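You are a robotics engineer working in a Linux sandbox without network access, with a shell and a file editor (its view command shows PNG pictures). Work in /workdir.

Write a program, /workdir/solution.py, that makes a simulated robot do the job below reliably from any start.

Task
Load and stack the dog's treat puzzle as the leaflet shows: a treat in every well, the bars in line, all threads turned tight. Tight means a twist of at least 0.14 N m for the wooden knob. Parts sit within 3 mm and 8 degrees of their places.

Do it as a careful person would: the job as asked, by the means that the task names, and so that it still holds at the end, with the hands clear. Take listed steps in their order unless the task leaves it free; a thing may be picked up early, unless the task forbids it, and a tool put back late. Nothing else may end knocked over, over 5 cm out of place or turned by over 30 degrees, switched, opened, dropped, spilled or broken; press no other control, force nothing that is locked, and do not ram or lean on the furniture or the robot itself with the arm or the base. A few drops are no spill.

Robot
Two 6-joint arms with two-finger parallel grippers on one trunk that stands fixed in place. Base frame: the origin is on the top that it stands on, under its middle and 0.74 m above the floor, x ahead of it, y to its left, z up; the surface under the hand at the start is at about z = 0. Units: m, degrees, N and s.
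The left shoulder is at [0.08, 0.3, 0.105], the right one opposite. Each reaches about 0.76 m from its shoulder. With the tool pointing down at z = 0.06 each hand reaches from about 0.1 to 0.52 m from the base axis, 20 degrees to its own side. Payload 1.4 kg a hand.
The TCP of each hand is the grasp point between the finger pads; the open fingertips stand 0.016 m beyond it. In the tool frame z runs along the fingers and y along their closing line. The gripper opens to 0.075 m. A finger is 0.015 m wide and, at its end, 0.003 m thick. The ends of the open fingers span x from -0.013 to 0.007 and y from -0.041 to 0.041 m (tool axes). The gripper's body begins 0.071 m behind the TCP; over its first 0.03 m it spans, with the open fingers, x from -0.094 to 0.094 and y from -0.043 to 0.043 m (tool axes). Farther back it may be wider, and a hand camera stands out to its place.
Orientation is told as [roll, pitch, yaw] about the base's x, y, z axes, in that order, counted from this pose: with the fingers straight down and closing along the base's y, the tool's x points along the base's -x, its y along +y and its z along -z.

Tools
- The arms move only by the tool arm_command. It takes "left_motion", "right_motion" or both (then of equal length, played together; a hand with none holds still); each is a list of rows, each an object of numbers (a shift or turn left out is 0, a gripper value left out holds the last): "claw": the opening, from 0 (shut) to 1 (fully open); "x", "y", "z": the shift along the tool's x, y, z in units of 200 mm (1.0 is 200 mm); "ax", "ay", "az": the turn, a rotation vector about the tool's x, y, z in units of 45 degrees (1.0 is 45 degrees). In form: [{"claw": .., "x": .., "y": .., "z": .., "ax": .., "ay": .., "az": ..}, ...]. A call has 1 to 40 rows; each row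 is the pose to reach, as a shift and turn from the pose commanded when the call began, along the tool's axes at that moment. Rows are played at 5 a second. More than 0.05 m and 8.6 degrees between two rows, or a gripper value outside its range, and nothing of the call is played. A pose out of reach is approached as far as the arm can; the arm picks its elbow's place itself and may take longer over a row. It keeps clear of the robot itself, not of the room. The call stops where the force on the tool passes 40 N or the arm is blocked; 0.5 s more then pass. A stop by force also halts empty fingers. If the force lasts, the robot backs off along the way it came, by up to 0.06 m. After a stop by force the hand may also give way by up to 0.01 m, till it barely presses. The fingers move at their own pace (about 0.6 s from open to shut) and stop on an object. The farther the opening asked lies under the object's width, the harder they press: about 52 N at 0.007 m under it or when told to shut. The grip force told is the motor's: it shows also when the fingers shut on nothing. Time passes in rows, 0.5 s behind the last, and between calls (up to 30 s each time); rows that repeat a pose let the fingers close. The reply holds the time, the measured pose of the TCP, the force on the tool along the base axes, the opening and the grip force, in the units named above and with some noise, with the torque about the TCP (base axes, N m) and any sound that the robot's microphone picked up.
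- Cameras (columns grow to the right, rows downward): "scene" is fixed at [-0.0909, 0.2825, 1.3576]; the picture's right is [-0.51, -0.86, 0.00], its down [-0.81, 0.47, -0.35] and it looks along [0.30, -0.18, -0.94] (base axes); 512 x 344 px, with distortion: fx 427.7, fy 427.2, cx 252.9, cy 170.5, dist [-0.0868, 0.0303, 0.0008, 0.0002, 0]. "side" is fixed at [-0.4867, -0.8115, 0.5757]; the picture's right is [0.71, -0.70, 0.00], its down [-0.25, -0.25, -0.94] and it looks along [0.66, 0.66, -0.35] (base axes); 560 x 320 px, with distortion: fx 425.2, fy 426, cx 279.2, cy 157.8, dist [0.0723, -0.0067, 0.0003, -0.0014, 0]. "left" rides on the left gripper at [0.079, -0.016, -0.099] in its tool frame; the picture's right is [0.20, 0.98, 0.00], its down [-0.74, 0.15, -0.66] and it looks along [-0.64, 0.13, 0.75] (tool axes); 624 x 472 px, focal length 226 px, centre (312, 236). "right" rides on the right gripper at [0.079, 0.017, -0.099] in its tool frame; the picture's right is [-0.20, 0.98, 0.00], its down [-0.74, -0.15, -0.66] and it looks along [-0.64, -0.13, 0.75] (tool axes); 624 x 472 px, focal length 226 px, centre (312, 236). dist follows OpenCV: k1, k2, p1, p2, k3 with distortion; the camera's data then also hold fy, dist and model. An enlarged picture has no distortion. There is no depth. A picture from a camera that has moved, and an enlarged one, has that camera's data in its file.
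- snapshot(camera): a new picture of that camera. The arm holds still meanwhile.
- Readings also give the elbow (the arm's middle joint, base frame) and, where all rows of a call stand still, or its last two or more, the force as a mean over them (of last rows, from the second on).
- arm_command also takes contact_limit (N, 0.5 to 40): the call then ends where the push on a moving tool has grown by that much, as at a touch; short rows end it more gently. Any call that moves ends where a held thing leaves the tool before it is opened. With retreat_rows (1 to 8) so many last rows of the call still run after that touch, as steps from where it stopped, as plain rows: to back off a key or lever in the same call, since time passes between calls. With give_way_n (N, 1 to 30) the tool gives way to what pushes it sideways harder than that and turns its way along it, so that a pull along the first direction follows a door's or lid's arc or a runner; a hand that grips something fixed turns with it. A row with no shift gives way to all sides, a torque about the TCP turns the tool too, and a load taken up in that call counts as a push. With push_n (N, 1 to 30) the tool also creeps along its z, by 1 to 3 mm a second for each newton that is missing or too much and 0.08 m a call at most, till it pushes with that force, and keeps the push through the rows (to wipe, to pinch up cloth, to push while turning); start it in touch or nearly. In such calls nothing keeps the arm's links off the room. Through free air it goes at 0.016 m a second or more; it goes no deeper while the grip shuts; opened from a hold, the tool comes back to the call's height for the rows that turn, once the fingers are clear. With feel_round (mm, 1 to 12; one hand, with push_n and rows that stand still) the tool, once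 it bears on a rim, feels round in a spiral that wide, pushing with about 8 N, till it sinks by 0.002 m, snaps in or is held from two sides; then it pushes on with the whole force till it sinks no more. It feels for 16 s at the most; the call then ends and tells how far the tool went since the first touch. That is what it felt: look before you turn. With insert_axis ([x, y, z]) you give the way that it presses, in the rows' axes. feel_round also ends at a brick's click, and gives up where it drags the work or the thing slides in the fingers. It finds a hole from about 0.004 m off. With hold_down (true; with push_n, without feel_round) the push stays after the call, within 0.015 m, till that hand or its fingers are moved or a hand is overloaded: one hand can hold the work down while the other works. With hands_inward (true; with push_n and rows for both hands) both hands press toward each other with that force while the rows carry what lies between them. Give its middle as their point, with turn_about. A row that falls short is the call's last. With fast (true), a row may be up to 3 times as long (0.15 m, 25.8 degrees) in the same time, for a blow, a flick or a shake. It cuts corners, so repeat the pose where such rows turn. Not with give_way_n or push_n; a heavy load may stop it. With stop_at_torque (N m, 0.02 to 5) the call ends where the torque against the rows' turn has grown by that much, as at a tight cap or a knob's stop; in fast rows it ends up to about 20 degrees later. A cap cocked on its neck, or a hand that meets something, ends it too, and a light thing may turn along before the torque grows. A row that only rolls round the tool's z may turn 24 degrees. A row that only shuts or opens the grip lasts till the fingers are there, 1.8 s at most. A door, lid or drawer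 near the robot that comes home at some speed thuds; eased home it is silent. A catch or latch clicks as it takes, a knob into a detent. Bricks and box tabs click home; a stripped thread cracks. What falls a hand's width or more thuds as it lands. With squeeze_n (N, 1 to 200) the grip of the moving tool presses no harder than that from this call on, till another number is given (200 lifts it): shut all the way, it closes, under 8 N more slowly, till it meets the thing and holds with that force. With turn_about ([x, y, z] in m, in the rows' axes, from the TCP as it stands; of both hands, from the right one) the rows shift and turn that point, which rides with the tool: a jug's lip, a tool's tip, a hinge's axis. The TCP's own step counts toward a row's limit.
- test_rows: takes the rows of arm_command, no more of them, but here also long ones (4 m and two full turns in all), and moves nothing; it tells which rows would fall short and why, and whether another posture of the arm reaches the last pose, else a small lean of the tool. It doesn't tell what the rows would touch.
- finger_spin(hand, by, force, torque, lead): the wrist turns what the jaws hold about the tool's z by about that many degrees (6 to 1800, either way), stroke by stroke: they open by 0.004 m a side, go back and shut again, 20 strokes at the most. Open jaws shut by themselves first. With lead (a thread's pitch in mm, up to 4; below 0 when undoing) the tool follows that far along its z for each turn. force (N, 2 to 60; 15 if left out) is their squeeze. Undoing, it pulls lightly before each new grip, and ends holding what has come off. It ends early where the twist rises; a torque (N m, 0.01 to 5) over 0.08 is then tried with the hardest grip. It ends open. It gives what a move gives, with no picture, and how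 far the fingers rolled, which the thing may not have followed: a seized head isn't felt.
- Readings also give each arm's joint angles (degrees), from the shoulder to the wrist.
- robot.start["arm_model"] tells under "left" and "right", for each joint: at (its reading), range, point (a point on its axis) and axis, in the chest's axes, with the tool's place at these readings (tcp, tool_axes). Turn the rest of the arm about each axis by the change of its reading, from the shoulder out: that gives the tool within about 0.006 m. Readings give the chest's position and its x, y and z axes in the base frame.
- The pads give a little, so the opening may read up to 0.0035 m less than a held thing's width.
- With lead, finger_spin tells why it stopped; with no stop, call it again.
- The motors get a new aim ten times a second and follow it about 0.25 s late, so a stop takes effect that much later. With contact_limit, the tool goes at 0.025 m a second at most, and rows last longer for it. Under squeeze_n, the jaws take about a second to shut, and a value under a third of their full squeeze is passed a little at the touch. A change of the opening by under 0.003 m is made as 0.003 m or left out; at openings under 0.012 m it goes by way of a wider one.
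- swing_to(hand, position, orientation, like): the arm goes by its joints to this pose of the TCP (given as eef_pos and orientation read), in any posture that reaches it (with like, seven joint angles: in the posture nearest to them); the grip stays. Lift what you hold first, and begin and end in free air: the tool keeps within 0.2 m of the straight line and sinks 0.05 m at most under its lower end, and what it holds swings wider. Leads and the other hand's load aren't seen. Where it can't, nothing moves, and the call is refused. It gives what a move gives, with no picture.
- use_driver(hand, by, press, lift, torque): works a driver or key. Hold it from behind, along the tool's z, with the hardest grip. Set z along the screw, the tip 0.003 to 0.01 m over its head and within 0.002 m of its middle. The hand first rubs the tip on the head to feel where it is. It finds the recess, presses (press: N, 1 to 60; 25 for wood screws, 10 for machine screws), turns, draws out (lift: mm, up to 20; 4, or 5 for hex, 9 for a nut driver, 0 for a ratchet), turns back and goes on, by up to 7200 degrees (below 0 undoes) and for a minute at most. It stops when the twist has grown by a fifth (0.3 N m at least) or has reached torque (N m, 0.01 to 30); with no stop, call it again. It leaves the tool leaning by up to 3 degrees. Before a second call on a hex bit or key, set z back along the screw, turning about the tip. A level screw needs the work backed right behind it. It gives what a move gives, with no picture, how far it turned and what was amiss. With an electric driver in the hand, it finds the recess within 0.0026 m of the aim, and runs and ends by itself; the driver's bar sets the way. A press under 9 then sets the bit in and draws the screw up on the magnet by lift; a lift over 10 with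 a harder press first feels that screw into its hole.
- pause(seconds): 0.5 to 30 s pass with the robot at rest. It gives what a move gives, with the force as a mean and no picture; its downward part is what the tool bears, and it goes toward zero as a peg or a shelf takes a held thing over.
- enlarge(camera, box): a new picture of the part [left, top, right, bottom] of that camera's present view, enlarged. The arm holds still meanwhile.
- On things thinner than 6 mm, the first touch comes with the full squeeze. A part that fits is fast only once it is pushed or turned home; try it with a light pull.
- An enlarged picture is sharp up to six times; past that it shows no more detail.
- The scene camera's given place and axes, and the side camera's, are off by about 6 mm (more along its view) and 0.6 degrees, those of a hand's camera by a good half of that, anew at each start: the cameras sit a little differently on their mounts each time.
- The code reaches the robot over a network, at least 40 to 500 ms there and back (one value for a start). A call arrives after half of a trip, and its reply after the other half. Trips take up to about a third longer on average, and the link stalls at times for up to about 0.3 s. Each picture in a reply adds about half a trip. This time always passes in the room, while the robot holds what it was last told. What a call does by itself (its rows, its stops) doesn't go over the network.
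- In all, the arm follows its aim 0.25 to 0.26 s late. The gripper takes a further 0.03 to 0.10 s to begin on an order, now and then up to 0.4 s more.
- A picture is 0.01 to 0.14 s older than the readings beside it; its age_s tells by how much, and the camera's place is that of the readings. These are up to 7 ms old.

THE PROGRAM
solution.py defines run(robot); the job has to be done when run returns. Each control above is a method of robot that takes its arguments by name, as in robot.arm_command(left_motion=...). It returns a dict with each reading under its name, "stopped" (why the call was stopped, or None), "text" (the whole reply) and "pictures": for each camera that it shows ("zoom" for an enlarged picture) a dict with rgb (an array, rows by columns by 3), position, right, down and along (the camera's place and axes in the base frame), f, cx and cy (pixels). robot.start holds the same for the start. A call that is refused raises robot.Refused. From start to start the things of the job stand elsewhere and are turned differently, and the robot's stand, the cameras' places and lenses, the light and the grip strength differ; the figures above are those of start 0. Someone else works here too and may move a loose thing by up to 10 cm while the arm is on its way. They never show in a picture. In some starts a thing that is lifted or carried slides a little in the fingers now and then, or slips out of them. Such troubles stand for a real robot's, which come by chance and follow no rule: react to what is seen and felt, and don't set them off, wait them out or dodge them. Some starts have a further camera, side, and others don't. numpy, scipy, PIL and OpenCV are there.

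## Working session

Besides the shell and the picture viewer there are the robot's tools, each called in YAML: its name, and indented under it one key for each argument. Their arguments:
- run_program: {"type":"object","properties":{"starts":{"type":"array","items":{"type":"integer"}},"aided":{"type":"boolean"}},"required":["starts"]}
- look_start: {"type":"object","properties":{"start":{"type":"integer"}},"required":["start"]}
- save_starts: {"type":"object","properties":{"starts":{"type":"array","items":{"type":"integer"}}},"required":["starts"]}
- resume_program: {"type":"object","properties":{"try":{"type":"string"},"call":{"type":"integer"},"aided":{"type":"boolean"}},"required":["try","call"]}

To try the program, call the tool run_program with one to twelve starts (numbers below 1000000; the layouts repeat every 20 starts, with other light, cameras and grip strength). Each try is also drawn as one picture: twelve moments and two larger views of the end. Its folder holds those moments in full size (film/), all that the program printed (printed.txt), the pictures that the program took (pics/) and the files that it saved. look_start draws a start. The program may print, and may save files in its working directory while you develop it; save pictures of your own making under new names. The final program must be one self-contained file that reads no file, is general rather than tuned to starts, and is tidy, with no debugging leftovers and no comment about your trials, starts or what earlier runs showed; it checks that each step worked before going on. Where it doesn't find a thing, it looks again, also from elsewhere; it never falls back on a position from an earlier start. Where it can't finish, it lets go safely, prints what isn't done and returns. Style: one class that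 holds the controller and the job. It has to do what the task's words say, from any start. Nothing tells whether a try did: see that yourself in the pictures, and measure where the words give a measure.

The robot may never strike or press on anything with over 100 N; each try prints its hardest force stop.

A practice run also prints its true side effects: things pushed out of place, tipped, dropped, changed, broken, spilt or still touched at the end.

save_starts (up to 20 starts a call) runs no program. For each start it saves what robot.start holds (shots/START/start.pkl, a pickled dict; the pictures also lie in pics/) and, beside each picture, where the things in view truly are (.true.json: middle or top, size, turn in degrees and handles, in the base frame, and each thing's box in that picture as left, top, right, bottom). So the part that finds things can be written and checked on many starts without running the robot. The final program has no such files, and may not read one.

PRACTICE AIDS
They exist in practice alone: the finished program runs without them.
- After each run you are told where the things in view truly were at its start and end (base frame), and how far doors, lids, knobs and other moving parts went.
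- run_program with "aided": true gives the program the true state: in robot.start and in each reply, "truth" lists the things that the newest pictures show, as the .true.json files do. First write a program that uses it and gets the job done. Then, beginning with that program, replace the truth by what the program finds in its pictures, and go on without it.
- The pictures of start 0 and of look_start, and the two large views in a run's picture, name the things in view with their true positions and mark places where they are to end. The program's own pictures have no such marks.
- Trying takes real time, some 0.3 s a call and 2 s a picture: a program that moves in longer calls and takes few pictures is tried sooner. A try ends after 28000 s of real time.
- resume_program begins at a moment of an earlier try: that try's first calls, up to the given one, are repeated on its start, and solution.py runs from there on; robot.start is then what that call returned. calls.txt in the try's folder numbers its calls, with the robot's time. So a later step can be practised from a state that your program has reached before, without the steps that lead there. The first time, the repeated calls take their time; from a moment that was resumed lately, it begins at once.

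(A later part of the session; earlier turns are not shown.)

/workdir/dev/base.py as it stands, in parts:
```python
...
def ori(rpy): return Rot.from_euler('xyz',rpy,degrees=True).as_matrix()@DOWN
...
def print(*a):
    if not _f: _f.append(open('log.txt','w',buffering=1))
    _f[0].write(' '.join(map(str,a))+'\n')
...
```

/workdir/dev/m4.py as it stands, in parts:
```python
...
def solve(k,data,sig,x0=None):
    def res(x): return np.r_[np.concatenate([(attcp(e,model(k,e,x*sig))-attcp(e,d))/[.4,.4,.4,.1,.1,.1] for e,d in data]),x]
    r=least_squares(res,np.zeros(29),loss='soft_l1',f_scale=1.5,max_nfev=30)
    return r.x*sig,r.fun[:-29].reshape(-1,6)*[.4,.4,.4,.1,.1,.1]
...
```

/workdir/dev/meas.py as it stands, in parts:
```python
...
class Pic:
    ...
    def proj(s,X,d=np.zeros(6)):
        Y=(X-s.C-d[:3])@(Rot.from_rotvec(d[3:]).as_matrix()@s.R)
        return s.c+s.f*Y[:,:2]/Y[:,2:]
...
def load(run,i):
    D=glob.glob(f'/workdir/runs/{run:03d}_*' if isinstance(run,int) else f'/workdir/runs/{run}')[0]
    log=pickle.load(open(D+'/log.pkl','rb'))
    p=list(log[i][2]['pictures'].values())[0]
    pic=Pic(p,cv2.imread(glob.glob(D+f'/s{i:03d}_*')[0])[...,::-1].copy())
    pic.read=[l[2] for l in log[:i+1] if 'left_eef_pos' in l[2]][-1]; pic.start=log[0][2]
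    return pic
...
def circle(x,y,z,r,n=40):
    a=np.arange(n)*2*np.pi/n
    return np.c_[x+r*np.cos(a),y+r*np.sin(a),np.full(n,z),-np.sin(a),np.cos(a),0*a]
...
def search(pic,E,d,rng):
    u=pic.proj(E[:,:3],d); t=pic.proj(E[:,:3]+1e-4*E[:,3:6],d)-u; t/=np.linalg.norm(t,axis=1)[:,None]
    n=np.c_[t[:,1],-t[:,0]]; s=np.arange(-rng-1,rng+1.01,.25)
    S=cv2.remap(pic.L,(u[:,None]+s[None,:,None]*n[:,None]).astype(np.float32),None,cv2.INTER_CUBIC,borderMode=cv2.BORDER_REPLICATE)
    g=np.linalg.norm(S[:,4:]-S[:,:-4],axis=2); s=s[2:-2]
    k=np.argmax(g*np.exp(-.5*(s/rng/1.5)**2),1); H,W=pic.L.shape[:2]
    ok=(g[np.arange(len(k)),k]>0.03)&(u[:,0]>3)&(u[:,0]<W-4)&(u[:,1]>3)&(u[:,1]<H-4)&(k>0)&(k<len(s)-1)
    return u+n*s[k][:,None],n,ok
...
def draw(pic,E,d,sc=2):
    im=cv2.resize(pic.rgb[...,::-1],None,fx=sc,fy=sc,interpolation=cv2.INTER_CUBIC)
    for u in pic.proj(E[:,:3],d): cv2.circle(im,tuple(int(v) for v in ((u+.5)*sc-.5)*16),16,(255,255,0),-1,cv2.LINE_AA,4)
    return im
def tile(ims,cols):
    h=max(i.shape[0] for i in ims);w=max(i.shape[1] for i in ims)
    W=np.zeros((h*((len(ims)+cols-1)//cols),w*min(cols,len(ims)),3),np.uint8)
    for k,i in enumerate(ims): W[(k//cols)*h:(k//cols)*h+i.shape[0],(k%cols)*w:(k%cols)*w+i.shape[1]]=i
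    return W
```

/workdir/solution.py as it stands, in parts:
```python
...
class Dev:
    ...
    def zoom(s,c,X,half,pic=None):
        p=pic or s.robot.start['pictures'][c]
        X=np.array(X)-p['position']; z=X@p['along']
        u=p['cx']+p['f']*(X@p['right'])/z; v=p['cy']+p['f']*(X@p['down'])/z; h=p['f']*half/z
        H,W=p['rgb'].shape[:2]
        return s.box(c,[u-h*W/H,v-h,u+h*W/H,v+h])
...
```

View /workdir/view/a.png

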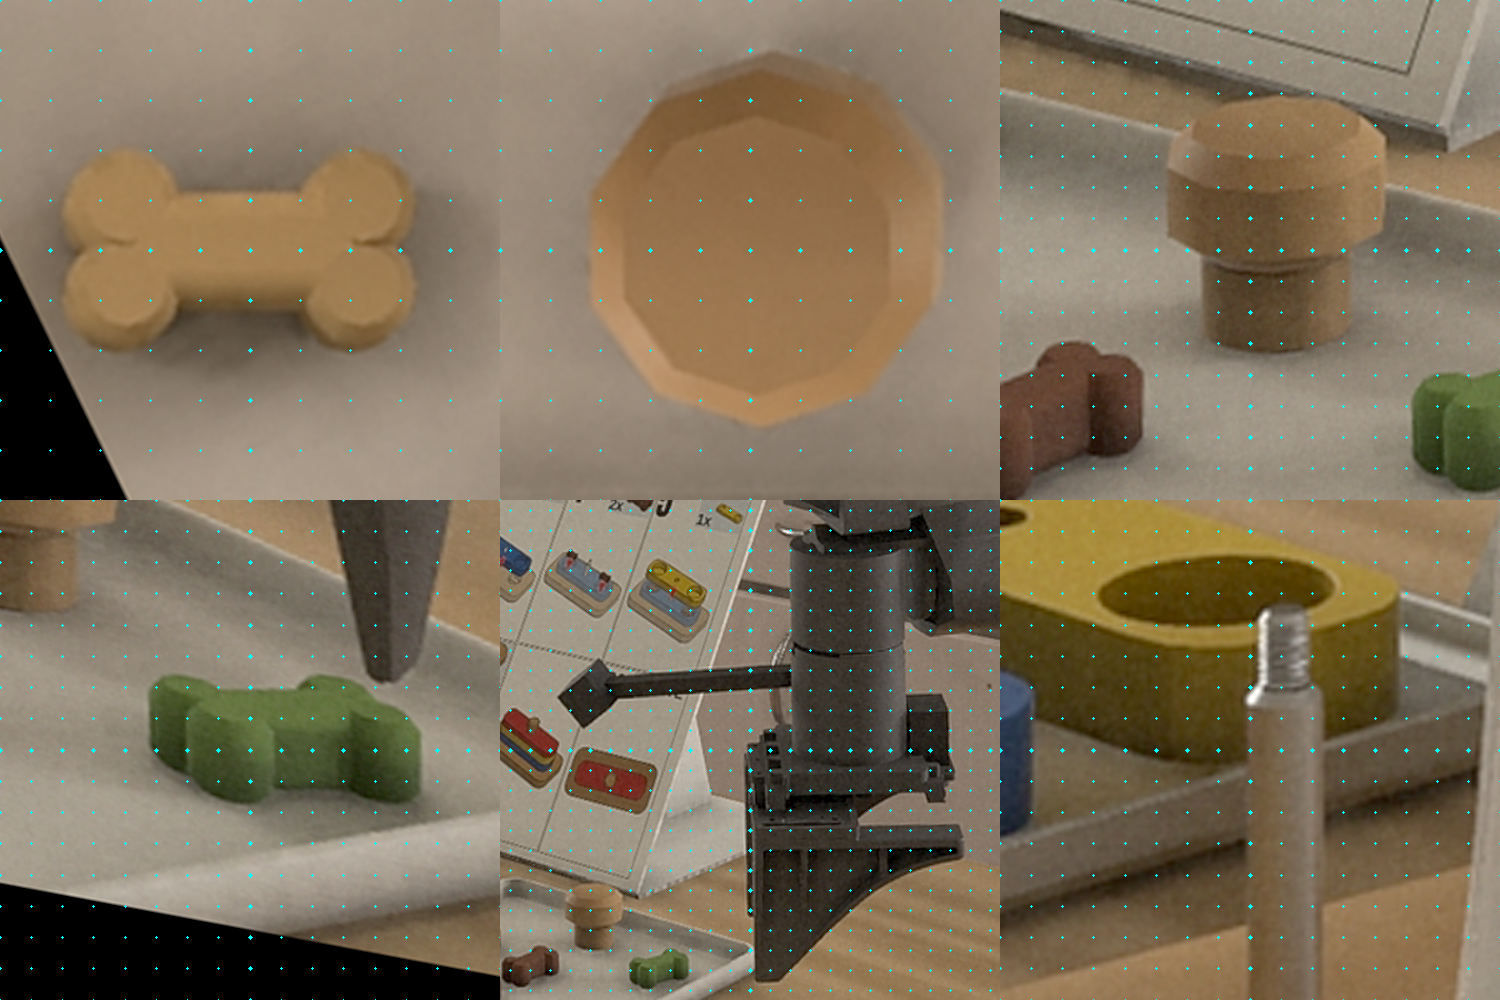

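```bash
cd /workdir/dev; cat > m6.py <<'EOF'
from meas import *
def totool(p,r,h):
    R=ori(r[h+'_orientation']); p.C=R.T@(p.C-r[h+'_eef_pos']); p.R=R.T@p.R; p.op=r[h+'_opening']; p.h=h
    p.L=cv2.GaussianBlur(p.rgb.astype(np.float32)/80,(0,0),.6); return p
groups=[]
for s in range(20):
    st=pickle.load(open(f'../shots/{s}/start.pkl','rb'))
    for h in('left','right'): groups.append([totool(Pic(st['pictures'][h],st['pictures'][h]['rgb']),st,h)])
for h,ii in(('right',(2,5,8,11,13)),('left',(3,6,9,12))):
    groups.append([totool(p,p.read,h) for p in [load(4,i) for i in ii]])
for h in('left','right'):
    C=np.mean([g[0].C for g in groups if g[0].h==h],0); R=Rot.from_matrix([g[0].R for g in groups if g[0].h==h]).mean().as_matrix()
    print(h,C*1e3,np.std([g[0].C for g in groups if g[0].h==h],0)*1e3,R.T*100)
    for g in groups:
        for p in g:
            if p.h==h: p.C,p.R=C,R
def fing(g,p,k):
    o=[]
    for a,b in zip(np.c_[g.reshape(-1,4)[:,:2],Z[:,0]],np.c_[g.reshape(-1,4)[:,2:],Z[:,1]]):
        for s in(1,-1):
            for t in np.linspace(0,1,10): o.append(np.r_[(a+(b-a)*t+[0,p.op/2,0])*[1,s,1],(b-a)*[1,s,1]*30])
    return np.array(o)
Z=np.array([[.014,.0],[-.008,-.03],[.012,-.015]])
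g0=np.array([.003,.0025,.004,.006, .004,.008,.005,.017, -.006,0,-.03,0])
if __name__=='__main__':
    ims=[]
    for p in groups[-2]+groups[-1][:1]:
        im=draw(p,np.r_[fing(g0,p,0),[[0,p.op/2,.016,0,0,0],[0,-p.op/2,.016,0,0,0]]],np.zeros(6),2 if p.f<300 else 1)
        ims.append(im[320:720,320:944] if p.f<300 else im)
    cv2.imwrite('../view/a.png',tile(ims,3))
EOF
python3 m6.py
```

```text
left [ 79.97 -16.1  -98.44] [0.17 0.19 0.17] [[ 20.31  97.92  -0.  ]
 [-73.84  15.31 -65.67]
 [-64.3   13.34  75.41]]
right [ 79.35  16.86 -99.09] [0.21 0.12 0.18] [[-20.3   97.92  -0.  ]
 [-73.84 -15.31 -65.68]
 [-64.31 -13.33  75.41]]
```

View /workdir/view/a.png

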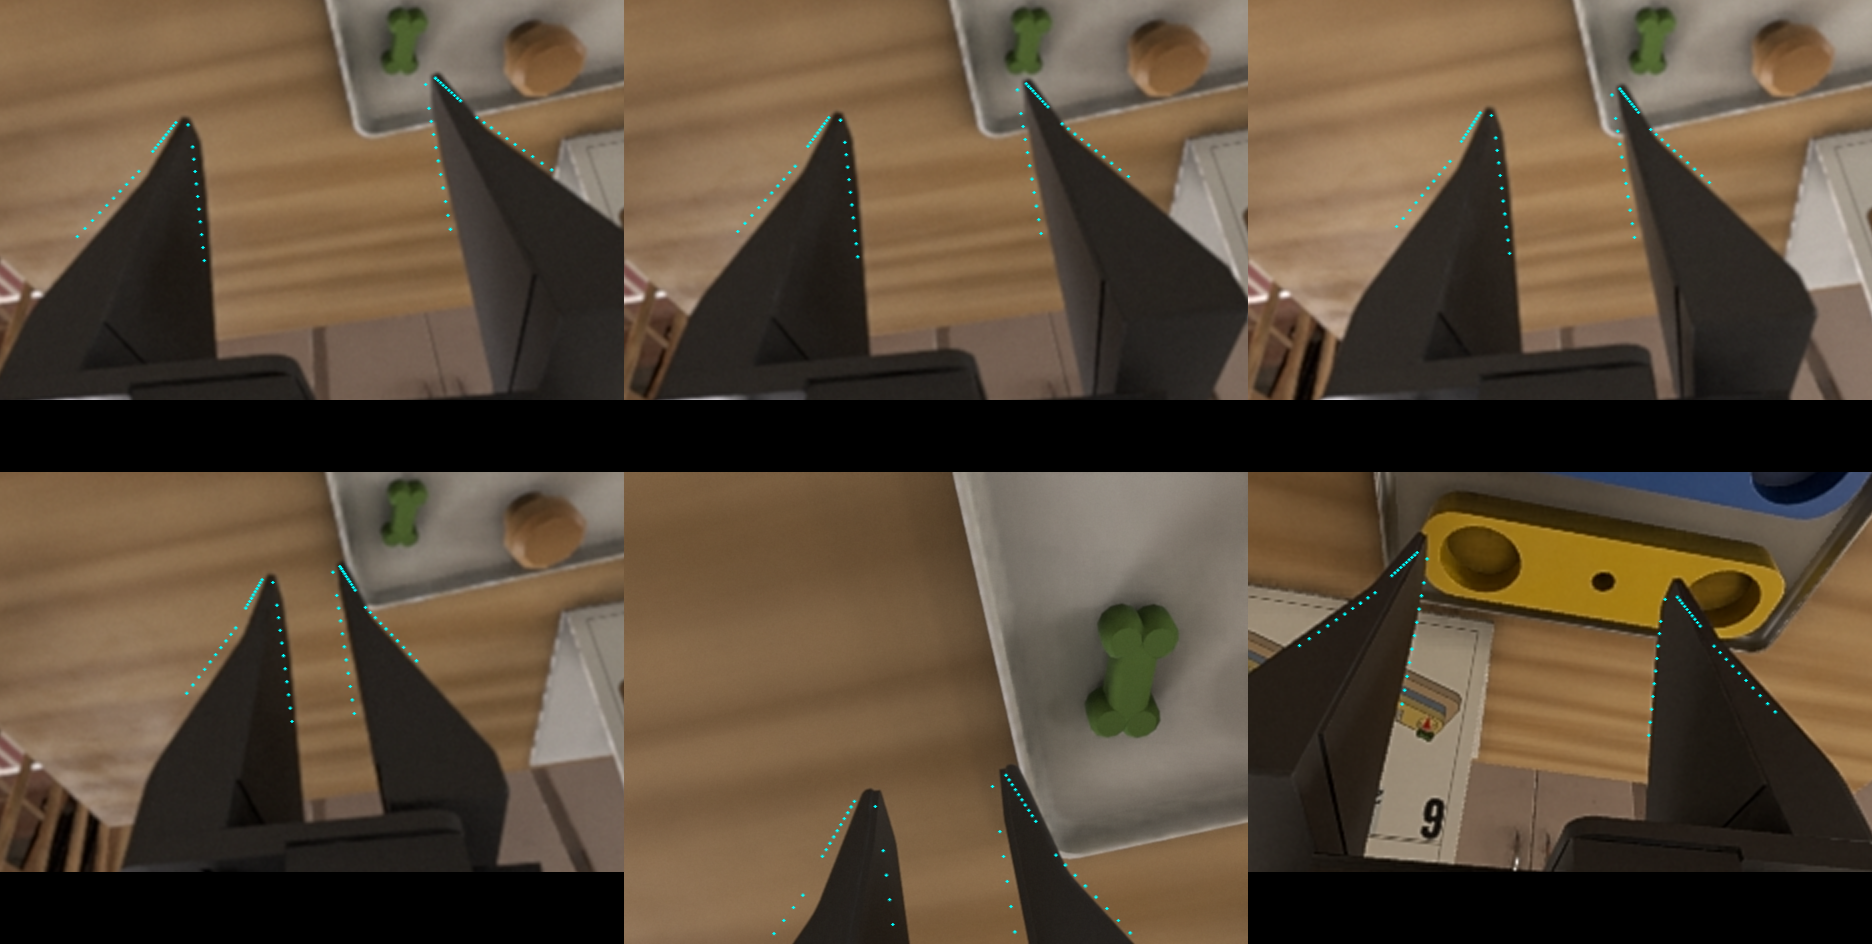

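```bash
cd /workdir/dev; cat > m7.py <<'EOF'
from m6 import *
import m6
m6.Z=Z=np.array([[.013,-.002],[-.010,-.03],[.004,-.022]])
def mdl(g,p):
    E=fing(g[:12],p,0)
    return np.r_[E,[[g[12],s*(p.op/2+y),.016,0,1,0] for s in(1,-1) for y in(.0005,.0008,.0011)]]
g=np.r_[.003,.0025,.004,.006, .004,.008,.005,.016, -.013,0,-.036,0,.003]
D=np.array([fit(G[:1],lambda _,p,k:mdl(g,p),[],rngs=(12,10,8,6,4))[1][0] for G in groups])
sig=np.r_[[.003]*3,np.radians([.3]*3)]
from scipy.sparse import lil_matrix
for rng in(5,4,3,2,2):
    obs=[(k,p,search(p,mdl(g,p),D[k],rng*p.f/226)) for k,G in enumerate(groups) for p in G]
    def res(x):
        d=x[13:].reshape(-1,6)
        return np.concatenate([(((p.proj(mdl(x[:13],p)[:,:3],d[k])-o[0])*o[1]).sum(1))*o[2]/.5*226/p.f for k,p,o in obs]+[(d/sig).ravel()*.5])
    S=lil_matrix((len(obs)*66+D.size,13+D.size))
    for i,(k,p,o) in enumerate(obs): S[i*66:i*66+66,:13]=1;S[i*66:i*66+66,13+6*k:19+6*k]=1
    for i in range(D.size): S[len(obs)*66+i,13+i]=1
    r=least_squares(res,np.r_[g,D.ravel()],loss='soft_l1',x_scale=1e-3,jac_sparsity=S,max_nfev=25); g=r.x[:13];D=r.x[13:].reshape(-1,6)
    print(g*1e3,np.median(abs(r.fun[:-D.size]))*.5)
Dc=np.array([np.r_[G[0].R.T@d[:3]*1e3,np.degrees(G[0].R.T@d[3:])] for G,d in zip(groups,D)])
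print(Dc[0:40:2].mean(0),Dc[1:40:2].mean(0),Dc.std(0),Dc[-1],Dc[38])
print(np.median(r.fun[:-D.size].reshape(-1,66),0)*.5)
EOF
export OMP_NUM_THREADS=1 OPENBLAS_NUM_THREADS=1; time python3 m7.py
```

```text
left [ 79.97 -16.1  -98.44] [0.17 0.19 0.17] [[ 20.31  97.92  -0.  ]
 [-73.84  15.31 -65.67]
 [-64.3   13.34  75.41]]
right [ 79.35  16.86 -99.09] [0.21 0.12 0.18] [[-20.3   97.92  -0.  ]
 [-73.84 -15.31 -65.68]
 [-64.31 -13.33  75.41]]
[  6.79   3.19   6.57   5.99   6.8    7.02   7.12  14.92 -15.09   0.05 -38.     1.3    6.4 ] 0.13694365661455885
[  6.61   2.99   6.57   5.7    6.71   6.44   7.    14.29 -13.75   0.06 -36.69   1.45   5.18] 0.13557576899203125
[  6.58   2.88   6.63   5.54   6.81   6.26   7.09  13.91 -13.1    0.01 -36.11   1.38   4.63] 0.13728183339542538
[  6.6    2.75   6.58   5.47   6.82   6.06   7.28  13.44 -12.72   0.06 -35.26   1.29   4.08] 0.15868598419782165
[  6.63   2.74   6.6    5.56   6.92   6.19   7.46  13.32 -13.     0.12 -35.1    1.23   4.13] 0.17740523225874516
[-1.04  2.37 -2.13 -0.09  0.15 -0.19] [-0.76  0.75 -1.31 -0.29  0.43  0.25] [4.44 2.67 3.91 0.95 1.8  0.52] [ 0.14  4.16 -2.38  0.17 -0.1  -0.07] [ 4.38 -0.8  -5.86 -0.05 -0.7   0.38]
[ 0.24 -0.06 -0.06 -0.04 -0.02 -0.02  0.    0.01  0.03  0.03 -0.2   0.08  0.07  0.07  0.03  0.03 -0.01 -0.03 -0.04 -0.05 -0.77 -0.14  0.33  0.34  0.28  0.16  0.05 -0.02 -0.1  -0.24  0.83  0.17 -0.32
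 -0.32 -0.27 -0.22 -0.    0.02  0.1   0.2  -0.22  0.01  0.06  0.06  0.01  0.04  0.    0.01 -0.01 -0.04  0.22 -0.01 -0.06 -0.02 -0.03 -0.01  0.    0.01  0.03  0.06  0.02  0.   -0.08  0.02  0.   -0.16]
real	1m33.105s
user	1m30.737s
sys	0m0.390s
```

```bash
cd /workdir/dev; python3 - <<'EOF'
s=open('m7.py').read()
s=s.replace("[[.013,-.002],[-.010,-.03],[.004,-.022]]","[[.011,-.007],[-.017,-.036],[.002,-.022]]")
s=s.replace("g=np.r_[.003,.0025,.004,.006, .004,.008,.005,.016, -.013,0,-.036,0,.003]","g=np.r_[6.6,3.1,6.6,6.4, 7,8.7,7.3,16.2, -15,0.1,-36,1.3,4.5]*1e-3")
s=s.replace("D=np.array([fit(G[:1],lambda _,p,k:mdl(g,p),[],rngs=(12,10,8,6,4))[1][0] for G in groups])","""def init(p):
    rg=np.random.default_rng(0); E=mdl(g,p); u=p.proj(E[:,:3]); t=p.proj(E[:,:3]+1e-4*E[:,3:])-u; t/=np.linalg.norm(t,axis=1)[:,None]; n=np.c_[t[:,1],-t[:,0]]
    I=cv2.GaussianBlur(np.log(p.rgb[...,0]+10.),(0,0),1.5); gx,gy=cv2.Sobel(I,-1,1,0),cv2.Sobel(I,-1,0,1); best=(-1,np.zeros(6))
    for sc in(.004,.001):
        c=best[1]
        for i in range(1500):
            d=c+np.r_[rg.normal(0,sc,3),0,0,0]; v=np.round(p.proj(E[:,:3],d)).astype(int)
            s=np.minimum(abs(gx[v[:,1],v[:,0]]*n[:,0]+gy[v[:,1],v[:,0]]*n[:,1]),1).mean()
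            if s>best[0]: best=(s,d)
    return best[1]
D=np.array([init(G[0]) for G in groups])""")
s=s.replace("for rng in(5,4,3,2,2)","for rng in(4,3,2,2)").replace("(d/sig).ravel()*.5","(d/sig).ravel()")
s+="""
print(np.c_[Dc[:40],np.median(abs(r.fun[:40*66].reshape(-1,66)),1)*.5][::3])"""
open('m7.py','w').write(s)
EOF
export OMP_NUM_THREADS=1 OPENBLAS_NUM_THREADS=1; time python3 m7.py | tail -n +7
```

```text
[  6.8    3.5    6.75   6.75   7.08   9.43   7.23  17.26 -16.27   0.19 -37.54   1.52   5.88] 0.1174193548559807
[  6.76   3.52   6.77   6.75   6.99   9.57   7.17  17.35 -16.22   0.13 -37.74   1.55   5.96] 0.0885409587904288
[  6.75   3.58   6.77   6.77   7.05   9.57   7.2   17.39 -16.48   0.18 -37.75   1.53   6.07] 0.06395756433657628
[  6.78   3.55   6.76   6.77   7.05   9.57   7.14  17.46 -16.49   0.17 -37.87   1.56   6.07] 0.053587726313644654
[-0.52  0.74 -0.41 -0.08 -0.02  0.01] [ 0.08 -0.09  0.19  0.04  0.02 -0.1 ] [2.25 1.85 3.54 0.21 0.15 0.22] [ 0.04  2.26 -0.34  0.12 -0.04  0.06] [ 2.84 -2.68 -3.6  -0.07 -0.12  0.17]
[ 0.01 -0.01 -0.01 -0.   -0.01 -0.01 -0.03 -0.01 -0.02 -0.01 -0.   -0.01 -0.   -0.02 -0.02 -0.01 -0.01 -0.    0.01  0.01  0.   -0.01  0.    0.01  0.    0.    0.    0.02  0.02  0.01  0.01  0.    0.01
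  0.01  0.01  0.01  0.02  0.    0.01 -0.01 -0.03  0.   -0.02  0.01  0.    0.    0.01  0.01  0.01  0.01  0.01 -0.01 -0.    0.    0.    0.   -0.01  0.    0.01  0.    0.04  0.01 -0.02  0.17  0.02 -0.03]
[[ 0.85  1.01 -3.21 -0.11 -0.14  0.15  0.09]
 [ 2.24  0.34 -0.86  0.24  0.05 -0.16  0.03]
 [-2.5   0.06  5.84  0.54  0.13 -0.06  0.17]
 [ 0.49  0.11 -2.73  0.1  -0.12 -0.58  0.06]
 [-0.2   1.24  0.75 -0.25 -0.43 -0.09  0.04]
 [ 3.06 -1.28  6.46 -0.    0.24 -0.36  0.04]
 [-2.53  2.43 -1.25  0.27 -0.11  0.03  0.08]
 [ 1.99  2.34  2.45  0.14  0.02 -0.    0.03]
 [-0.25 -0.32 -3.96  0.2  -0.12  0.02  0.03]
 [ 0.36 -1.41 -0.73  0.2   0.12 -0.23  0.03]
 [-5.14  1.83 -3.69 -0.36 -0.03 -0.43  0.05]
 [-3.17 -2.2   1.02  0.08 -0.09  0.    0.04]
 [ 0.09  2.32 -0.34  0.14 -0.06  0.04  0.04]
 [ 0.98  2.11 -1.98 -0.17  0.25 -0.37  0.03]]
real	1m3.799s
user	1m2.547s
sys	0m0.422s
```

```bash
mkdir -p /workdir/src && cd /workdir/src && cat > 00_head.py <<'EOF'
"""Loads and stacks the dog's treat puzzle.

The scene camera finds the things. Edge models of the parts, fitted to the pictures, feed one Kalman
filter that holds the poses of all things together with the errors of the arms and cameras. The arms
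are driven in joint space with their friction compensated, and every step is checked by eye.
"""
from types import SimpleNamespace

import cv2
import numpy as np
from scipy.spatial.transform import Rotation

HANDS = ("left", "right")
DOWN = np.diag([-1.0, 1.0, -1.0, 1.0])
FULL_OPENING = 0.075
JOINTS = [0, 1, 3, 4, 5, 6]
FRICTION_LAG = np.radians([0.36, 0.5, 0.58, 0.4, 0.33, 0.38])
SHOULDER_PLAY = np.radians(0.14)
WOBBLE = np.radians([0.08, 0.05, 0.05, 0.1, 0.1, 0.1])

WELL_OFFSET = 0.068
POST_TOP = 0.099
TRAY_FLOOR = 0.004


def disc(x, y, radius, bottom, top):
    return (x, y, radius, radius, radius, bottom, top)


def shape(solids, holes=(), spacing=0.005, rounded=False):
    """Upright prisms (x, y, half length, half width, corner radius, bottom, top), less the holes."""
    return SimpleNamespace(solids=list(solids), holes=list(holes), spacing=spacing, rounded=rounded,
                           height=solids[0][6])


def wells(top):
    return [disc(side * WELL_OFFSET, 0, 0.022, top - 0.017, top) for side in (1, -1)]


def tray(half_length, half_width):
    return shape([(0, 0, half_length, half_width, 0.012, 0, 0.014)],
                 [(0, 0, half_length - 0.003, half_width - 0.003, 0.009, TRAY_FLOOR, 0.014)], 0.01, True)


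SHAPES = {
    "base": shape([(0, 0, 0.12, 0.055, 0.025, 0.003, 0.028), disc(0, 0, 0.006, 0.028, 0.085),
                   disc(0, 0, 0.004, 0.087, POST_TOP)], wells(0.028)),
    "bar": shape([(0, 0, 0.1, 0.028, 0.0205, 0, 0.022)], wells(0.022) + [disc(0, 0, 0.0066, -0.01, 0.022)]),
    "cover": shape([(0, 0, 0.1, 0.028, 0.0205, 0, 0.014)], [disc(0, 0, 0.0066, -0.01, 0.014)]),
    "treat": shape([(0, 0, 0.012, 0.0058, 0.001, 0.0012, 0.0118)]
                   + [disc(x, y, 0.0055, 0.0012, 0.0118) for x in (-0.012, 0.012) for y in (-0.0045, 0.0045)],
                   spacing=0.0012, rounded=True),
    "knob": shape([disc(0, 0, 0.0176, 0.016, 0.028), disc(0, 0, 0.012, 0, 0.016), disc(0, 0, 0.0137, 0.028, 0.032)],
                  spacing=0.002, rounded=True),
    "treat tray": tray(0.12, 0.1),
    "parts tray": tray(0.135, 0.125),
}

# Straight stretches of one finger's outline, in the tool frame with y counted from its pad.
FINGER_EDGES = 1e-3 * np.array([[[6.8, 3.55, 11], [6.8, 6.77, -7]],
                                [[7.05, 9.57, -17], [7.15, 17.46, -36]],
                                [[-16.5, 0.17, 2], [-37.9, 1.56, -22]],
                                [[6.1, 0.5, 16], [6.1, 1.1, 16]]])
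# Cuts through one finger: z, least x, greatest x, thickness.
FINGER_CUTS = 1e-3 * np.array([[16, -0.5, 6.3, 2.7], [2, -16.5, 6.8, 5.2], [-13, -30, 7, 8], [-27, -43, 7, 13.7],
                               [-42, -68, 7, 20], [-48, -94, 7, 22], [-60, -94, 7, 22]])


def frame(position=(0, 0, 0), rotvec=(0, 0, 0)):
    """Homogeneous transforms; leading dimensions are kept."""
    position, rotvec = np.broadcast_arrays(np.asarray(position, float), np.asarray(rotvec, float))
    pose = np.tile(np.eye(4), position.shape[:-1] + (1, 1))
    pose[..., :3, :3] = Rotation.from_rotvec(rotvec.reshape(-1, 3).copy()).as_matrix().reshape(rotvec.shape + (3,))
    pose[..., :3, 3] = position
    return pose


def turn(axis, angle):
    return frame(rotvec=np.multiply.outer(angle, np.eye(3)["xyz".index(axis)]))


def up(height):
    return frame(np.multiply.outer(height, [0, 0, 1]))


def inverse(pose):
    return np.linalg.inv(pose)


def rotvec_of(pose):
    return Rotation.from_matrix(pose[..., :3, :3].reshape(-1, 3, 3)).as_rotvec().reshape(pose.shape[:-2] + (3,))


def heading(pose):
    return np.arctan2(pose[..., 1, 0], pose[..., 0, 0])


def lean(pose):
    return np.arccos(np.clip(pose[..., 2, 2], -1, 1))


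def wrap(angle, period=2 * np.pi):
    return (angle + period / 2) % period - period / 2


def apply(pose, points):
    return points @ np.swapaxes(pose[..., :3, :3], -1, -2) + pose[..., None, :3, 3]


def unit(vectors):
    return vectors / (np.linalg.norm(vectors, axis=-1, keepdims=True) + 1e-12)


def prism_distance(prism, points):
    x, y, half_length, half_width, radius, bottom, top = prism
    along = np.abs(points[..., 0] - x) - half_length + radius
    across = np.abs(points[..., 1] - y) - half_width + radius
    side = np.hypot(np.maximum(along, 0), np.maximum(across, 0)) + np.minimum(np.maximum(along, across), 0) - radius
    end = np.maximum(bottom - points[..., 2], points[..., 2] - top)
    return np.hypot(np.maximum(side, 0), np.maximum(end, 0)) + np.minimum(np.maximum(side, end), 0)


def shape_distance(form, points):
    """Signed distance of points, given in the shape's own frame."""
    distance = np.min([prism_distance(solid, points) for solid in form.solids], axis=0)
    for hole in form.holes:
        distance = np.maximum(distance, -prism_distance(hole[:6] + (1.0,), points))
    return distance


def outline(prism, spacing):
    """Points around a prism at height 0 and their outward normals."""
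    x, y, half_length, half_width, radius = prism[:5]
    core = np.array([half_length - radius, half_width - radius, 0])
    count = max(4, round(np.pi / 2 * radius / spacing))
    points, normals = [], []
    for quarter in range(4):
        angles = (quarter + np.append(np.arange(count) + 0.5, [count, count + 0.5]) / count) * np.pi / 2
        ways = np.stack([np.cos(angles), np.sin(angles), 0 * angles], axis=1)
        corner, following = core * np.sign(ways[0]), core * np.sign(ways[-1])
        steps = round(np.linalg.norm(following - corner) / spacing)
        points += [corner] * count + [corner + (following - corner) * (i + 0.5) / steps for i in range(steps)]
        normals += list(ways[:count]) + [ways[count]] * steps
    return np.array(points) + radius * np.array(normals) + [x, y, 0], np.array(normals)


def edge_points(form, eye):
    """The edges that face an eye: rows of point, tangent and a probe point just outside the surface."""
    rows, z = [], np.array([0, 0, 1.0])
    for solid in form.solids:
        points, normals = outline(solid, form.spacing)
        bottom, top = solid[5:]
        facing = np.sum((eye - points) * normals, axis=1) > 0
        ring = np.stack([points, np.cross(z, normals), points + 0.0004 * normals], axis=1)
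        rows.append((ring[~facing] if form.rounded else ring) + np.outer([top, 0, top - 0.0002], z))
        rows.append(ring[facing] + np.outer([bottom, 0, bottom + 0.0005], z))
        offset = eye - [solid[0], solid[1], eye[2]]
        if solid[2] == solid[4] and np.linalg.norm(offset) > 2 * solid[4]:
            for side in (1, -1):
                normal = turn("z", side * np.arccos(solid[4] / np.linalg.norm(offset)))[:3, :3] @ unit(offset)
                for height in np.arange(bottom + form.spacing, top - form.spacing / 2, 1.5 * form.spacing):
                    point = [solid[0], solid[1], height] + solid[4] * normal
                    rows.append([[point, z, point + 0.0004 * normal]])
    for hole in [] if form.rounded else form.holes:
        points, normals = outline(hole, 0.6 * form.spacing)
        rows.append(np.stack([points + hole[6] * z, np.cross(z, normals), points + (hole[6] + 0.0004) * z], axis=1))
    return np.concatenate(rows)


class Trouble(Exception):
    """A step didn't work out."""


EOF
cat > 10_core.py <<'EOF'
class TreatPuzzleJob:
    """The controller and the job."""

    def __init__(self, robot):
        self.robot = robot
        self.reply = robot.start
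        self.random = np.random.default_rng(0)
        self.state, self.covariance, self.slots = np.zeros(0), np.zeros((0, 0)), {}
        self.things = {}
        self.leaflet_foot = np.inf
        self.arms = {}
        for hand in HANDS:
            self.set_up_arm(hand)
        self.reset_belief("scene", np.r_[0.005, 0.005, 0.009, np.radians([0.5, 0.5, 0.5])])

    # ---- Kinematics ----

    def set_up_arm(self, hand):
        """Reduces the arm's model to a planar linkage, with points written as radius + i * height."""
        start = self.robot.start
        model = start["arm_model"][hand]
        joints = np.radians(model["at"])[JOINTS]
        points = np.array(model["point"])[JOINTS] + start["chest position"]
        axes = np.array(model["axis"])[JOINTS]
        tool = frame(np.add(model["tcp"], start["chest position"]), rotvec_of(np.transpose(model["tool_axes"])))
        wrist = points[4] + axes[4] * np.dot(points[5] - points[4], axes[4])
        linkage = np.vstack([points[1:4], wrist]) - points[0]
        linkage = linkage @ np.cross(axes[1], [0, 0, 1]) + 1j * linkage[:, 2]
        self.arms[hand] = SimpleNamespace(
            foot=points[0], shoulder=linkage[0], links=np.diff(linkage) * np.exp(1j * np.cumsum(joints[1:4])),
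            signs=np.sign([axes[0, 2], axes[4, 0], axes[5, 2]]), tip=tool[:3, :3].T @ (tool[:3, 3] - wrist),
            limits=np.radians(model["range"])[JOINTS].T, joints=joints, command=tool, slack=np.zeros(6),
            load=np.zeros(6), mount=inverse(tool) @ self.stated_camera(start["pictures"][hand]))
        # Errors: joint zeros, the foot's shift and tilt, the shoulder's sag, the camera's place on the hand.
        self.reset_belief(hand, np.r_[np.radians([0.5, 0.3, 0.3, 3.5, 1.5, 2]), 0.005, 0.004, 0.005,
                                      np.radians([0.3, 0.3, 0.01, 0.15])])
        self.reset_belief(hand + " mount", np.r_[0.0025, 0.0025, 0.004, np.radians([0.25, 0.25, 0.25])])
        self.reset_belief(hand + " wobble", WOBBLE)

    def forward(self, hand, joints):
        """The tool's pose as the robot reads it at these joint angles."""
        arm = self.arms[hand]
        pitches = np.cumsum(joints[..., 1:4], axis=-1)
        wrist = arm.shoulder + np.sum(arm.links * np.exp(-1j * pitches), axis=-1)
        return (frame(arm.foot) @ turn("z", arm.signs[0] * joints[..., 0])
                @ frame(np.stack([wrist.real, 0 * wrist.real, wrist.imag], axis=-1))
                @ turn("y", pitches[..., 2] - np.pi) @ turn("x", arm.signs[1] * (joints[..., 4] - np.pi / 2))
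                @ turn("z", arm.signs[2] * joints[..., 5]) @ DOWN @ frame(arm.tip))

    def backward(self, hand, pose):
        """The joint angles at which the robot reads this pose, whether within their limits or not."""
        arm = self.arms[hand]
        wrist = frame(-arm.foot) @ pose @ frame(-arm.tip) @ DOWN
        swing = np.arctan2(wrist[..., 1, 3], wrist[..., 0, 3])
        wrist = turn("z", -swing) @ wrist
        pitch = np.arctan2(wrist[..., 0, 2], wrist[..., 2, 2]) + np.pi
        tilt = -np.arcsin(np.clip(wrist[..., 1, 2], -1, 1))
        roll = np.arctan2(wrist[..., 1, 0], wrist[..., 1, 1])
        span = wrist[..., 0, 3] + 1j * wrist[..., 2, 3] - arm.shoulder - arm.links[2] * np.exp(-1j * pitch)
        upper, fore = np.abs(arm.links[:2])
        rise = np.arccos(np.clip((upper ** 2 + np.abs(span) ** 2 - fore ** 2) / (2 * upper * np.abs(span)), -1, 1))
        elbow = upper * np.exp(1j * (np.angle(span) + rise))
        second = np.angle(arm.links[0] / elbow)
        third = wrap(np.angle(arm.links[1] / (span - elbow)) - second)
        return np.stack([arm.signs[0] * swing, second, third, pitch - second - third,
                         arm.signs[1] * tilt + np.pi / 2, arm.signs[2] * roll], axis=-1)

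    def arm_errors(self, hand, joints, state):
        """The estimated joint errors and the displacement of the whole arm."""
        arm, errors = self.arms[hand], state[..., self.slots[hand]]
        reach = np.sum(arm.links * np.exp(-1j * np.cumsum(joints[..., 1:4], axis=-1)), axis=-1).real
        sag = (np.radians(0.25) + errors[..., 12]) * (reach / 0.3 - 1)
        offsets = errors[..., :6] + state[..., self.slots[hand + " wobble"]] + np.multiply.outer(sag, np.eye(6)[1])
        # A wrong zero of the wrist's pitch turns the hand about its fingertips rather than about the joint.
        shift = errors[..., 6:9] + np.multiply.outer(errors[..., 3], [0.24, 0, -0.045])
        return offsets, frame(arm.foot + shift, errors[..., 9:12]) @ frame(-arm.foot)

    def tool_at(self, hand, joints, state=None):
        """Where the tool truly is at these joint angles."""
        offsets, displacement = self.arm_errors(hand, joints, self.state if state is None else state)
        return displacement @ self.forward(hand, joints + offsets)

    def joints_for(self, hand, pose):
        """The joint angles that truly put the tool at this pose."""
        joints = self.backward(hand, inverse(self.arm_errors(hand, np.zeros(6), self.state)[1]) @ pose)
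        return joints - self.arm_errors(hand, joints, self.state)[0]

    def joint_room(self, hand, joints):
        """How far the joints are from their nearest limit, in degrees."""
        low, high = self.arms[hand].limits
        return np.degrees(np.minimum(joints - low, high - joints).min(axis=-1))

    # ---- What is believed about the things ----

    def reset_belief(self, name, spread):
        if name not in self.slots:
            self.slots[name] = np.arange(len(spread)) + len(self.state)
            self.state = np.pad(self.state, (0, len(spread)))
            self.covariance = np.pad(self.covariance, (0, len(spread)))
        self.fade_belief(name, 0, spread)

    def fade_belief(self, name, kept, spread):
        slot = self.slots[name]
        self.state[slot] *= kept
        self.covariance[slot, :] *= kept
        self.covariance[:, slot] *= kept
        self.covariance[slot, slot] += (1 - kept ** 2) * np.square(spread)

    def believe(self, name, kind, pose, millimetres, degrees, parent=None):
        """Enters a thing at a pose in the base frame; from now on it rides with its parent, a hand or a thing."""
        self.things[name] = SimpleNamespace(kind=kind, parent=parent, anchor=inverse(self.pose(parent)) @ pose)
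        self.reset_belief(name, np.r_[1e-3 * np.array(millimetres), np.radians(degrees)])

    def doubt(self, name, millimetres, degrees):
        """Allows for a thing having moved."""
        slot = self.slots[name]
        self.covariance[slot, slot] += np.square(np.r_[1e-3 * np.array(millimetres), np.radians(degrees)])

    def pose(self, name, state=None):
        """The true pose of a hand's tool, or of the middle of a thing's underside."""
        state = self.state if state is None else state
        if name is None:
            return np.eye(4)
        if name in HANDS:
            return self.tool_at(name, self.arms[name].joints, state)
        thing, error = self.things[name], state[..., self.slots[name]]
        return self.pose(thing.parent, state) @ thing.anchor @ frame(error[..., :3], error[..., 3:])

    def form(self, name):
        return SHAPES[self.things[name].kind]

    def held_by(self, hand):
        return next((name for name, thing in self.things.items() if thing.parent == hand), None)

    def opening(self, hand):
        return self.reply[hand + "_opening"]

    def distance_to(self, names, points):
        distance = np.full(points.shape[:-1], np.inf)
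        for name in names:
            distance = np.minimum(distance, shape_distance(self.form(name), apply(inverse(self.pose(name)), points)))
        return distance

EOF
cat > 20_motion.py <<'EOF'
    # ---- Moving ----

    def take_reading(self, reply, moved=None, swings=()):
        """Updates the joint angles, refined by the finer position reading and less the shoulder's play."""
        self.reply = reply
        for hand, arm in self.arms.items():
            joints = np.radians(reply[hand + "_joint angles"])[JOINTS]
            places = self.forward(hand, joints + 1e-5 * np.eye(7, 6))[:, :3, 3]
            slope = (places[:6] - places[6]) / 1e-5
            miss = np.array(reply[hand + "_eef_pos"]) - places[6]
            joints += slope @ np.linalg.solve(slope.T @ slope + 0.04 * np.eye(3), miss)
            swing = swings[-1] if hand == moved and len(swings) else arm.joints[0]
            joints[0] = np.clip(swing, joints[0] - SHOULDER_PLAY, joints[0] + SHOULDER_PLAY)
            self.fade_belief(hand + " wobble", np.exp(-np.linalg.norm(joints - arm.joints) / 0.5), WOBBLE)
            arm.joints = joints

    def follow(self, hand, path, opening=None, touching=False, **options):
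        """Plays a row per set of joint angles, each joint led by the lag that its friction causes."""
        arm = self.arms[hand]
        for first in range(0, len(path), 38):
            part = path[first:first + 38]
            commands, previous = [], arm.joints
            for joints in part:
                moving = np.abs(joints - previous) > np.radians(0.04)
                arm.slack = np.where(moving, np.sign(joints - previous) * FRICTION_LAG, arm.slack)
                previous = np.where(moving, joints, previous)
                commands.append(np.clip(joints + arm.slack + arm.load, arm.limits[0] + 0.01, arm.limits[1] - 0.01))
            poses = self.forward(hand, np.array(commands + commands[-1:]))
            steps = inverse(arm.command) @ poses
            rows = [dict(zip(("x", "y", "z", "ax", "ay", "az"), row))
                    for row in np.c_[steps[:, :3, 3] / 0.2, rotvec_of(steps) / np.radians(45)].tolist()]
            if opening is not None:
                rows[0]["claw"] = float(np.clip(opening / FULL_OPENING, 0, 1))
            swung = np.ptp(np.append(part[:, 0], arm.joints[0])) > 3 * SHOULDER_PLAY
            self.take_reading(self.robot.arm_command(**{hand + "_motion": rows}, **options), hand,
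                              [part[-1, 0] - np.sign(arm.slack[0])] if swung else [])
            if self.reply["stopped"] or any("out of reach" in key for key in self.reply):
                self.lose_command(hand)
                return False
            arm.command = poses[-1]
            if not touching:
                arm.load = commands[-1] - arm.joints - arm.slack
        return True

    def lose_command(self, hand):
        """After a call that ended on its own, the robot aims at about where it stands."""
        arm = self.arms[hand]
        arm.command, arm.slack, arm.load = self.forward(hand, arm.joints), np.zeros(6), np.zeros(6)

    def eased(self, hand, waypoints, speed):
        """Joint angles per row along waypoints, starting and ending gently."""
        poses = self.forward(hand, waypoints)
        steps = inverse(poses[:-1]) @ poses[1:]
        rows = np.maximum(np.linalg.norm(steps[:, :3, 3], axis=1) * 5 / speed,
                          np.linalg.norm(rotvec_of(steps), axis=1) / np.radians(6))
        marks = np.append(0, np.cumsum(rows + 1e-9))
        count = int(marks[-1]) + (3 if marks[-1] > 0.5 else 1)
        pace = np.minimum(1, np.minimum(np.arange(count) + 1, np.arange(count)[::-1] + 0.5) / 2)
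        wanted = np.cumsum(pace) / pace.sum() * marks[-1]
        return np.stack([np.interp(wanted, marks, column) for column in waypoints.T], axis=1)

    def straight(self, hand, pose, speed=0.06, **options):
        """Moves the tool along a straight line."""
        here = self.pose(hand)
        step = inverse(here) @ pose
        shares = np.linspace(0, 1, 9)[:, None]
        waypoints = self.joints_for(hand, here @ frame(shares * step[:3, 3], shares * rotvec_of(step)))
        return self.follow(hand, self.eased(hand, waypoints, speed), **options)

    def settle(self, hand, pose, tolerance=0.0005):
        """Corrects the tool's pose in free air; tells whether it got near."""
        for attempt in range(6):
            miss = inverse(self.pose(hand)) @ pose
            distance = max(np.linalg.norm(miss[:3, 3]), 0.04 * np.linalg.norm(rotvec_of(miss)))
            if distance < tolerance or attempt == 5 or (attempt > 1 and distance > 0.004):
                return distance < 0.002 + tolerance
            self.straight(hand, pose)

    def set_grip(self, hand, opening, **options):
        row = {"claw": float(np.clip(opening / FULL_OPENING, 0, 1))}
        self.take_reading(self.robot.arm_command(**{hand + "_motion": [row] * 4}, **options))

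    @staticmethod
    def hand_points(opening):
        """Points on the surface of the fingers, the gripper's body and the camera, in the tool frame."""
        cuts = np.array([np.interp(np.linspace(0, 6, 16), np.arange(7), column) for column in FINGER_CUTS.T]).T
        fingers = [(x, side * (opening / 2 + y), z) for z, back, front, thickness in cuts for side in (1, -1)
                   for x in np.linspace(back, front, 2 + int((front - back) / 0.012)) for y in (0, thickness)]
        body = [(x, y, -0.06) for x in np.linspace(-0.094, 0.007, 9) for y in np.linspace(-0.045, 0.045, 9)]
        camera = [(0.087 + x, y, -0.109 + z) for x, z in ((0.02, 0), (0.01, 0.01), (0, 0.02), (-0.01, 0.01), (-0.02, 0),
                                                          (-0.04, -0.008), (-0.06, -0.008))
                  for y in np.linspace(-0.032, 0.032, 5)]
        return np.array(fingers + body + camera)

    def clearance(self, poses, points, ignored=()):
        """For each tool pose, how far points that ride with the tool stay from everything else."""
        points = apply(poses, points)
        x, y, z = np.moveaxis(points, -1, 0)
        leaflet = 0.9 * (self.leaflet_foot - x) + 0.4 * z
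        trunk = np.hypot(x, y) - 0.05
        things = self.distance_to([name for name in self.things if name not in ignored], points)
        return np.min([z, leaflet, trunk, things], axis=(0, -1))

    def travel(self, hand, goal, opening=None):
        """Goes to joint angles by the lowest way that keeps the hand and its load clear."""
        arm, held = self.arms[hand], self.held_by(hand)
        points = self.hand_points(max(self.opening(hand), opening or 0))
        if held:
            solids = self.form(held).solids
            underside = np.vstack([outline(solid, 0.01)[0] * [1, share, 1] + [0, 0, solid[5]]
                                   for solid in solids for share in (1, 0.3)])
            points = np.vstack([points, apply(inverse(self.pose(hand)) @ self.pose(held), underside)])
        ends = self.tool_at(hand, np.array([arm.joints, goal]))
        at_ends = self.clearance(ends, points, [held])
        routes = []
        for height in np.arange(0.05, 0.2, 0.015):
            raised = self.joints_for(hand, up(np.maximum(height - ends[:, 2, 3], 0)) @ ends)
            raised = np.clip(raised, arm.limits[0] + 0.03, arm.limits[1] - 0.03)
            waypoints = np.vstack([np.linspace(a, b, 6) for a, b in zip([arm.joints, *raised], [*raised, goal])])
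            poses = self.tool_at(hand, self.eased(hand, waypoints, 0.05))
            from_ends = np.linalg.norm(poses[:, None, :2, 3] - ends[:, :2, 3], axis=-1)
            wanted = np.minimum(0.016, (at_ends - 0.002 + 0.2 * from_ends).min(axis=1))
            routes.append(((self.clearance(poses, points, [held]) - wanted).min(), waypoints))
            if routes[-1][0] > 0:
                break
        waypoints = max(routes, key=lambda route: route[0])[1]
        if not self.follow(hand, self.eased(hand, waypoints, 0.12 if held else 0.17), opening):
            raise Trouble(f"the {hand} arm was stopped on its way ({self.reply['stopped']})")

    def park(self, hand):
        """Folds the arm to its own side, out of the scene camera's view of the things."""
        arm = self.arms[hand]
        goal = np.radians([65 * arm.signs[0] * np.sign(arm.foot[1]), -18, 112, 78, 90, 0])
        if np.abs(goal - arm.joints).max() > 0.1:
            self.travel(hand, goal)

EOF
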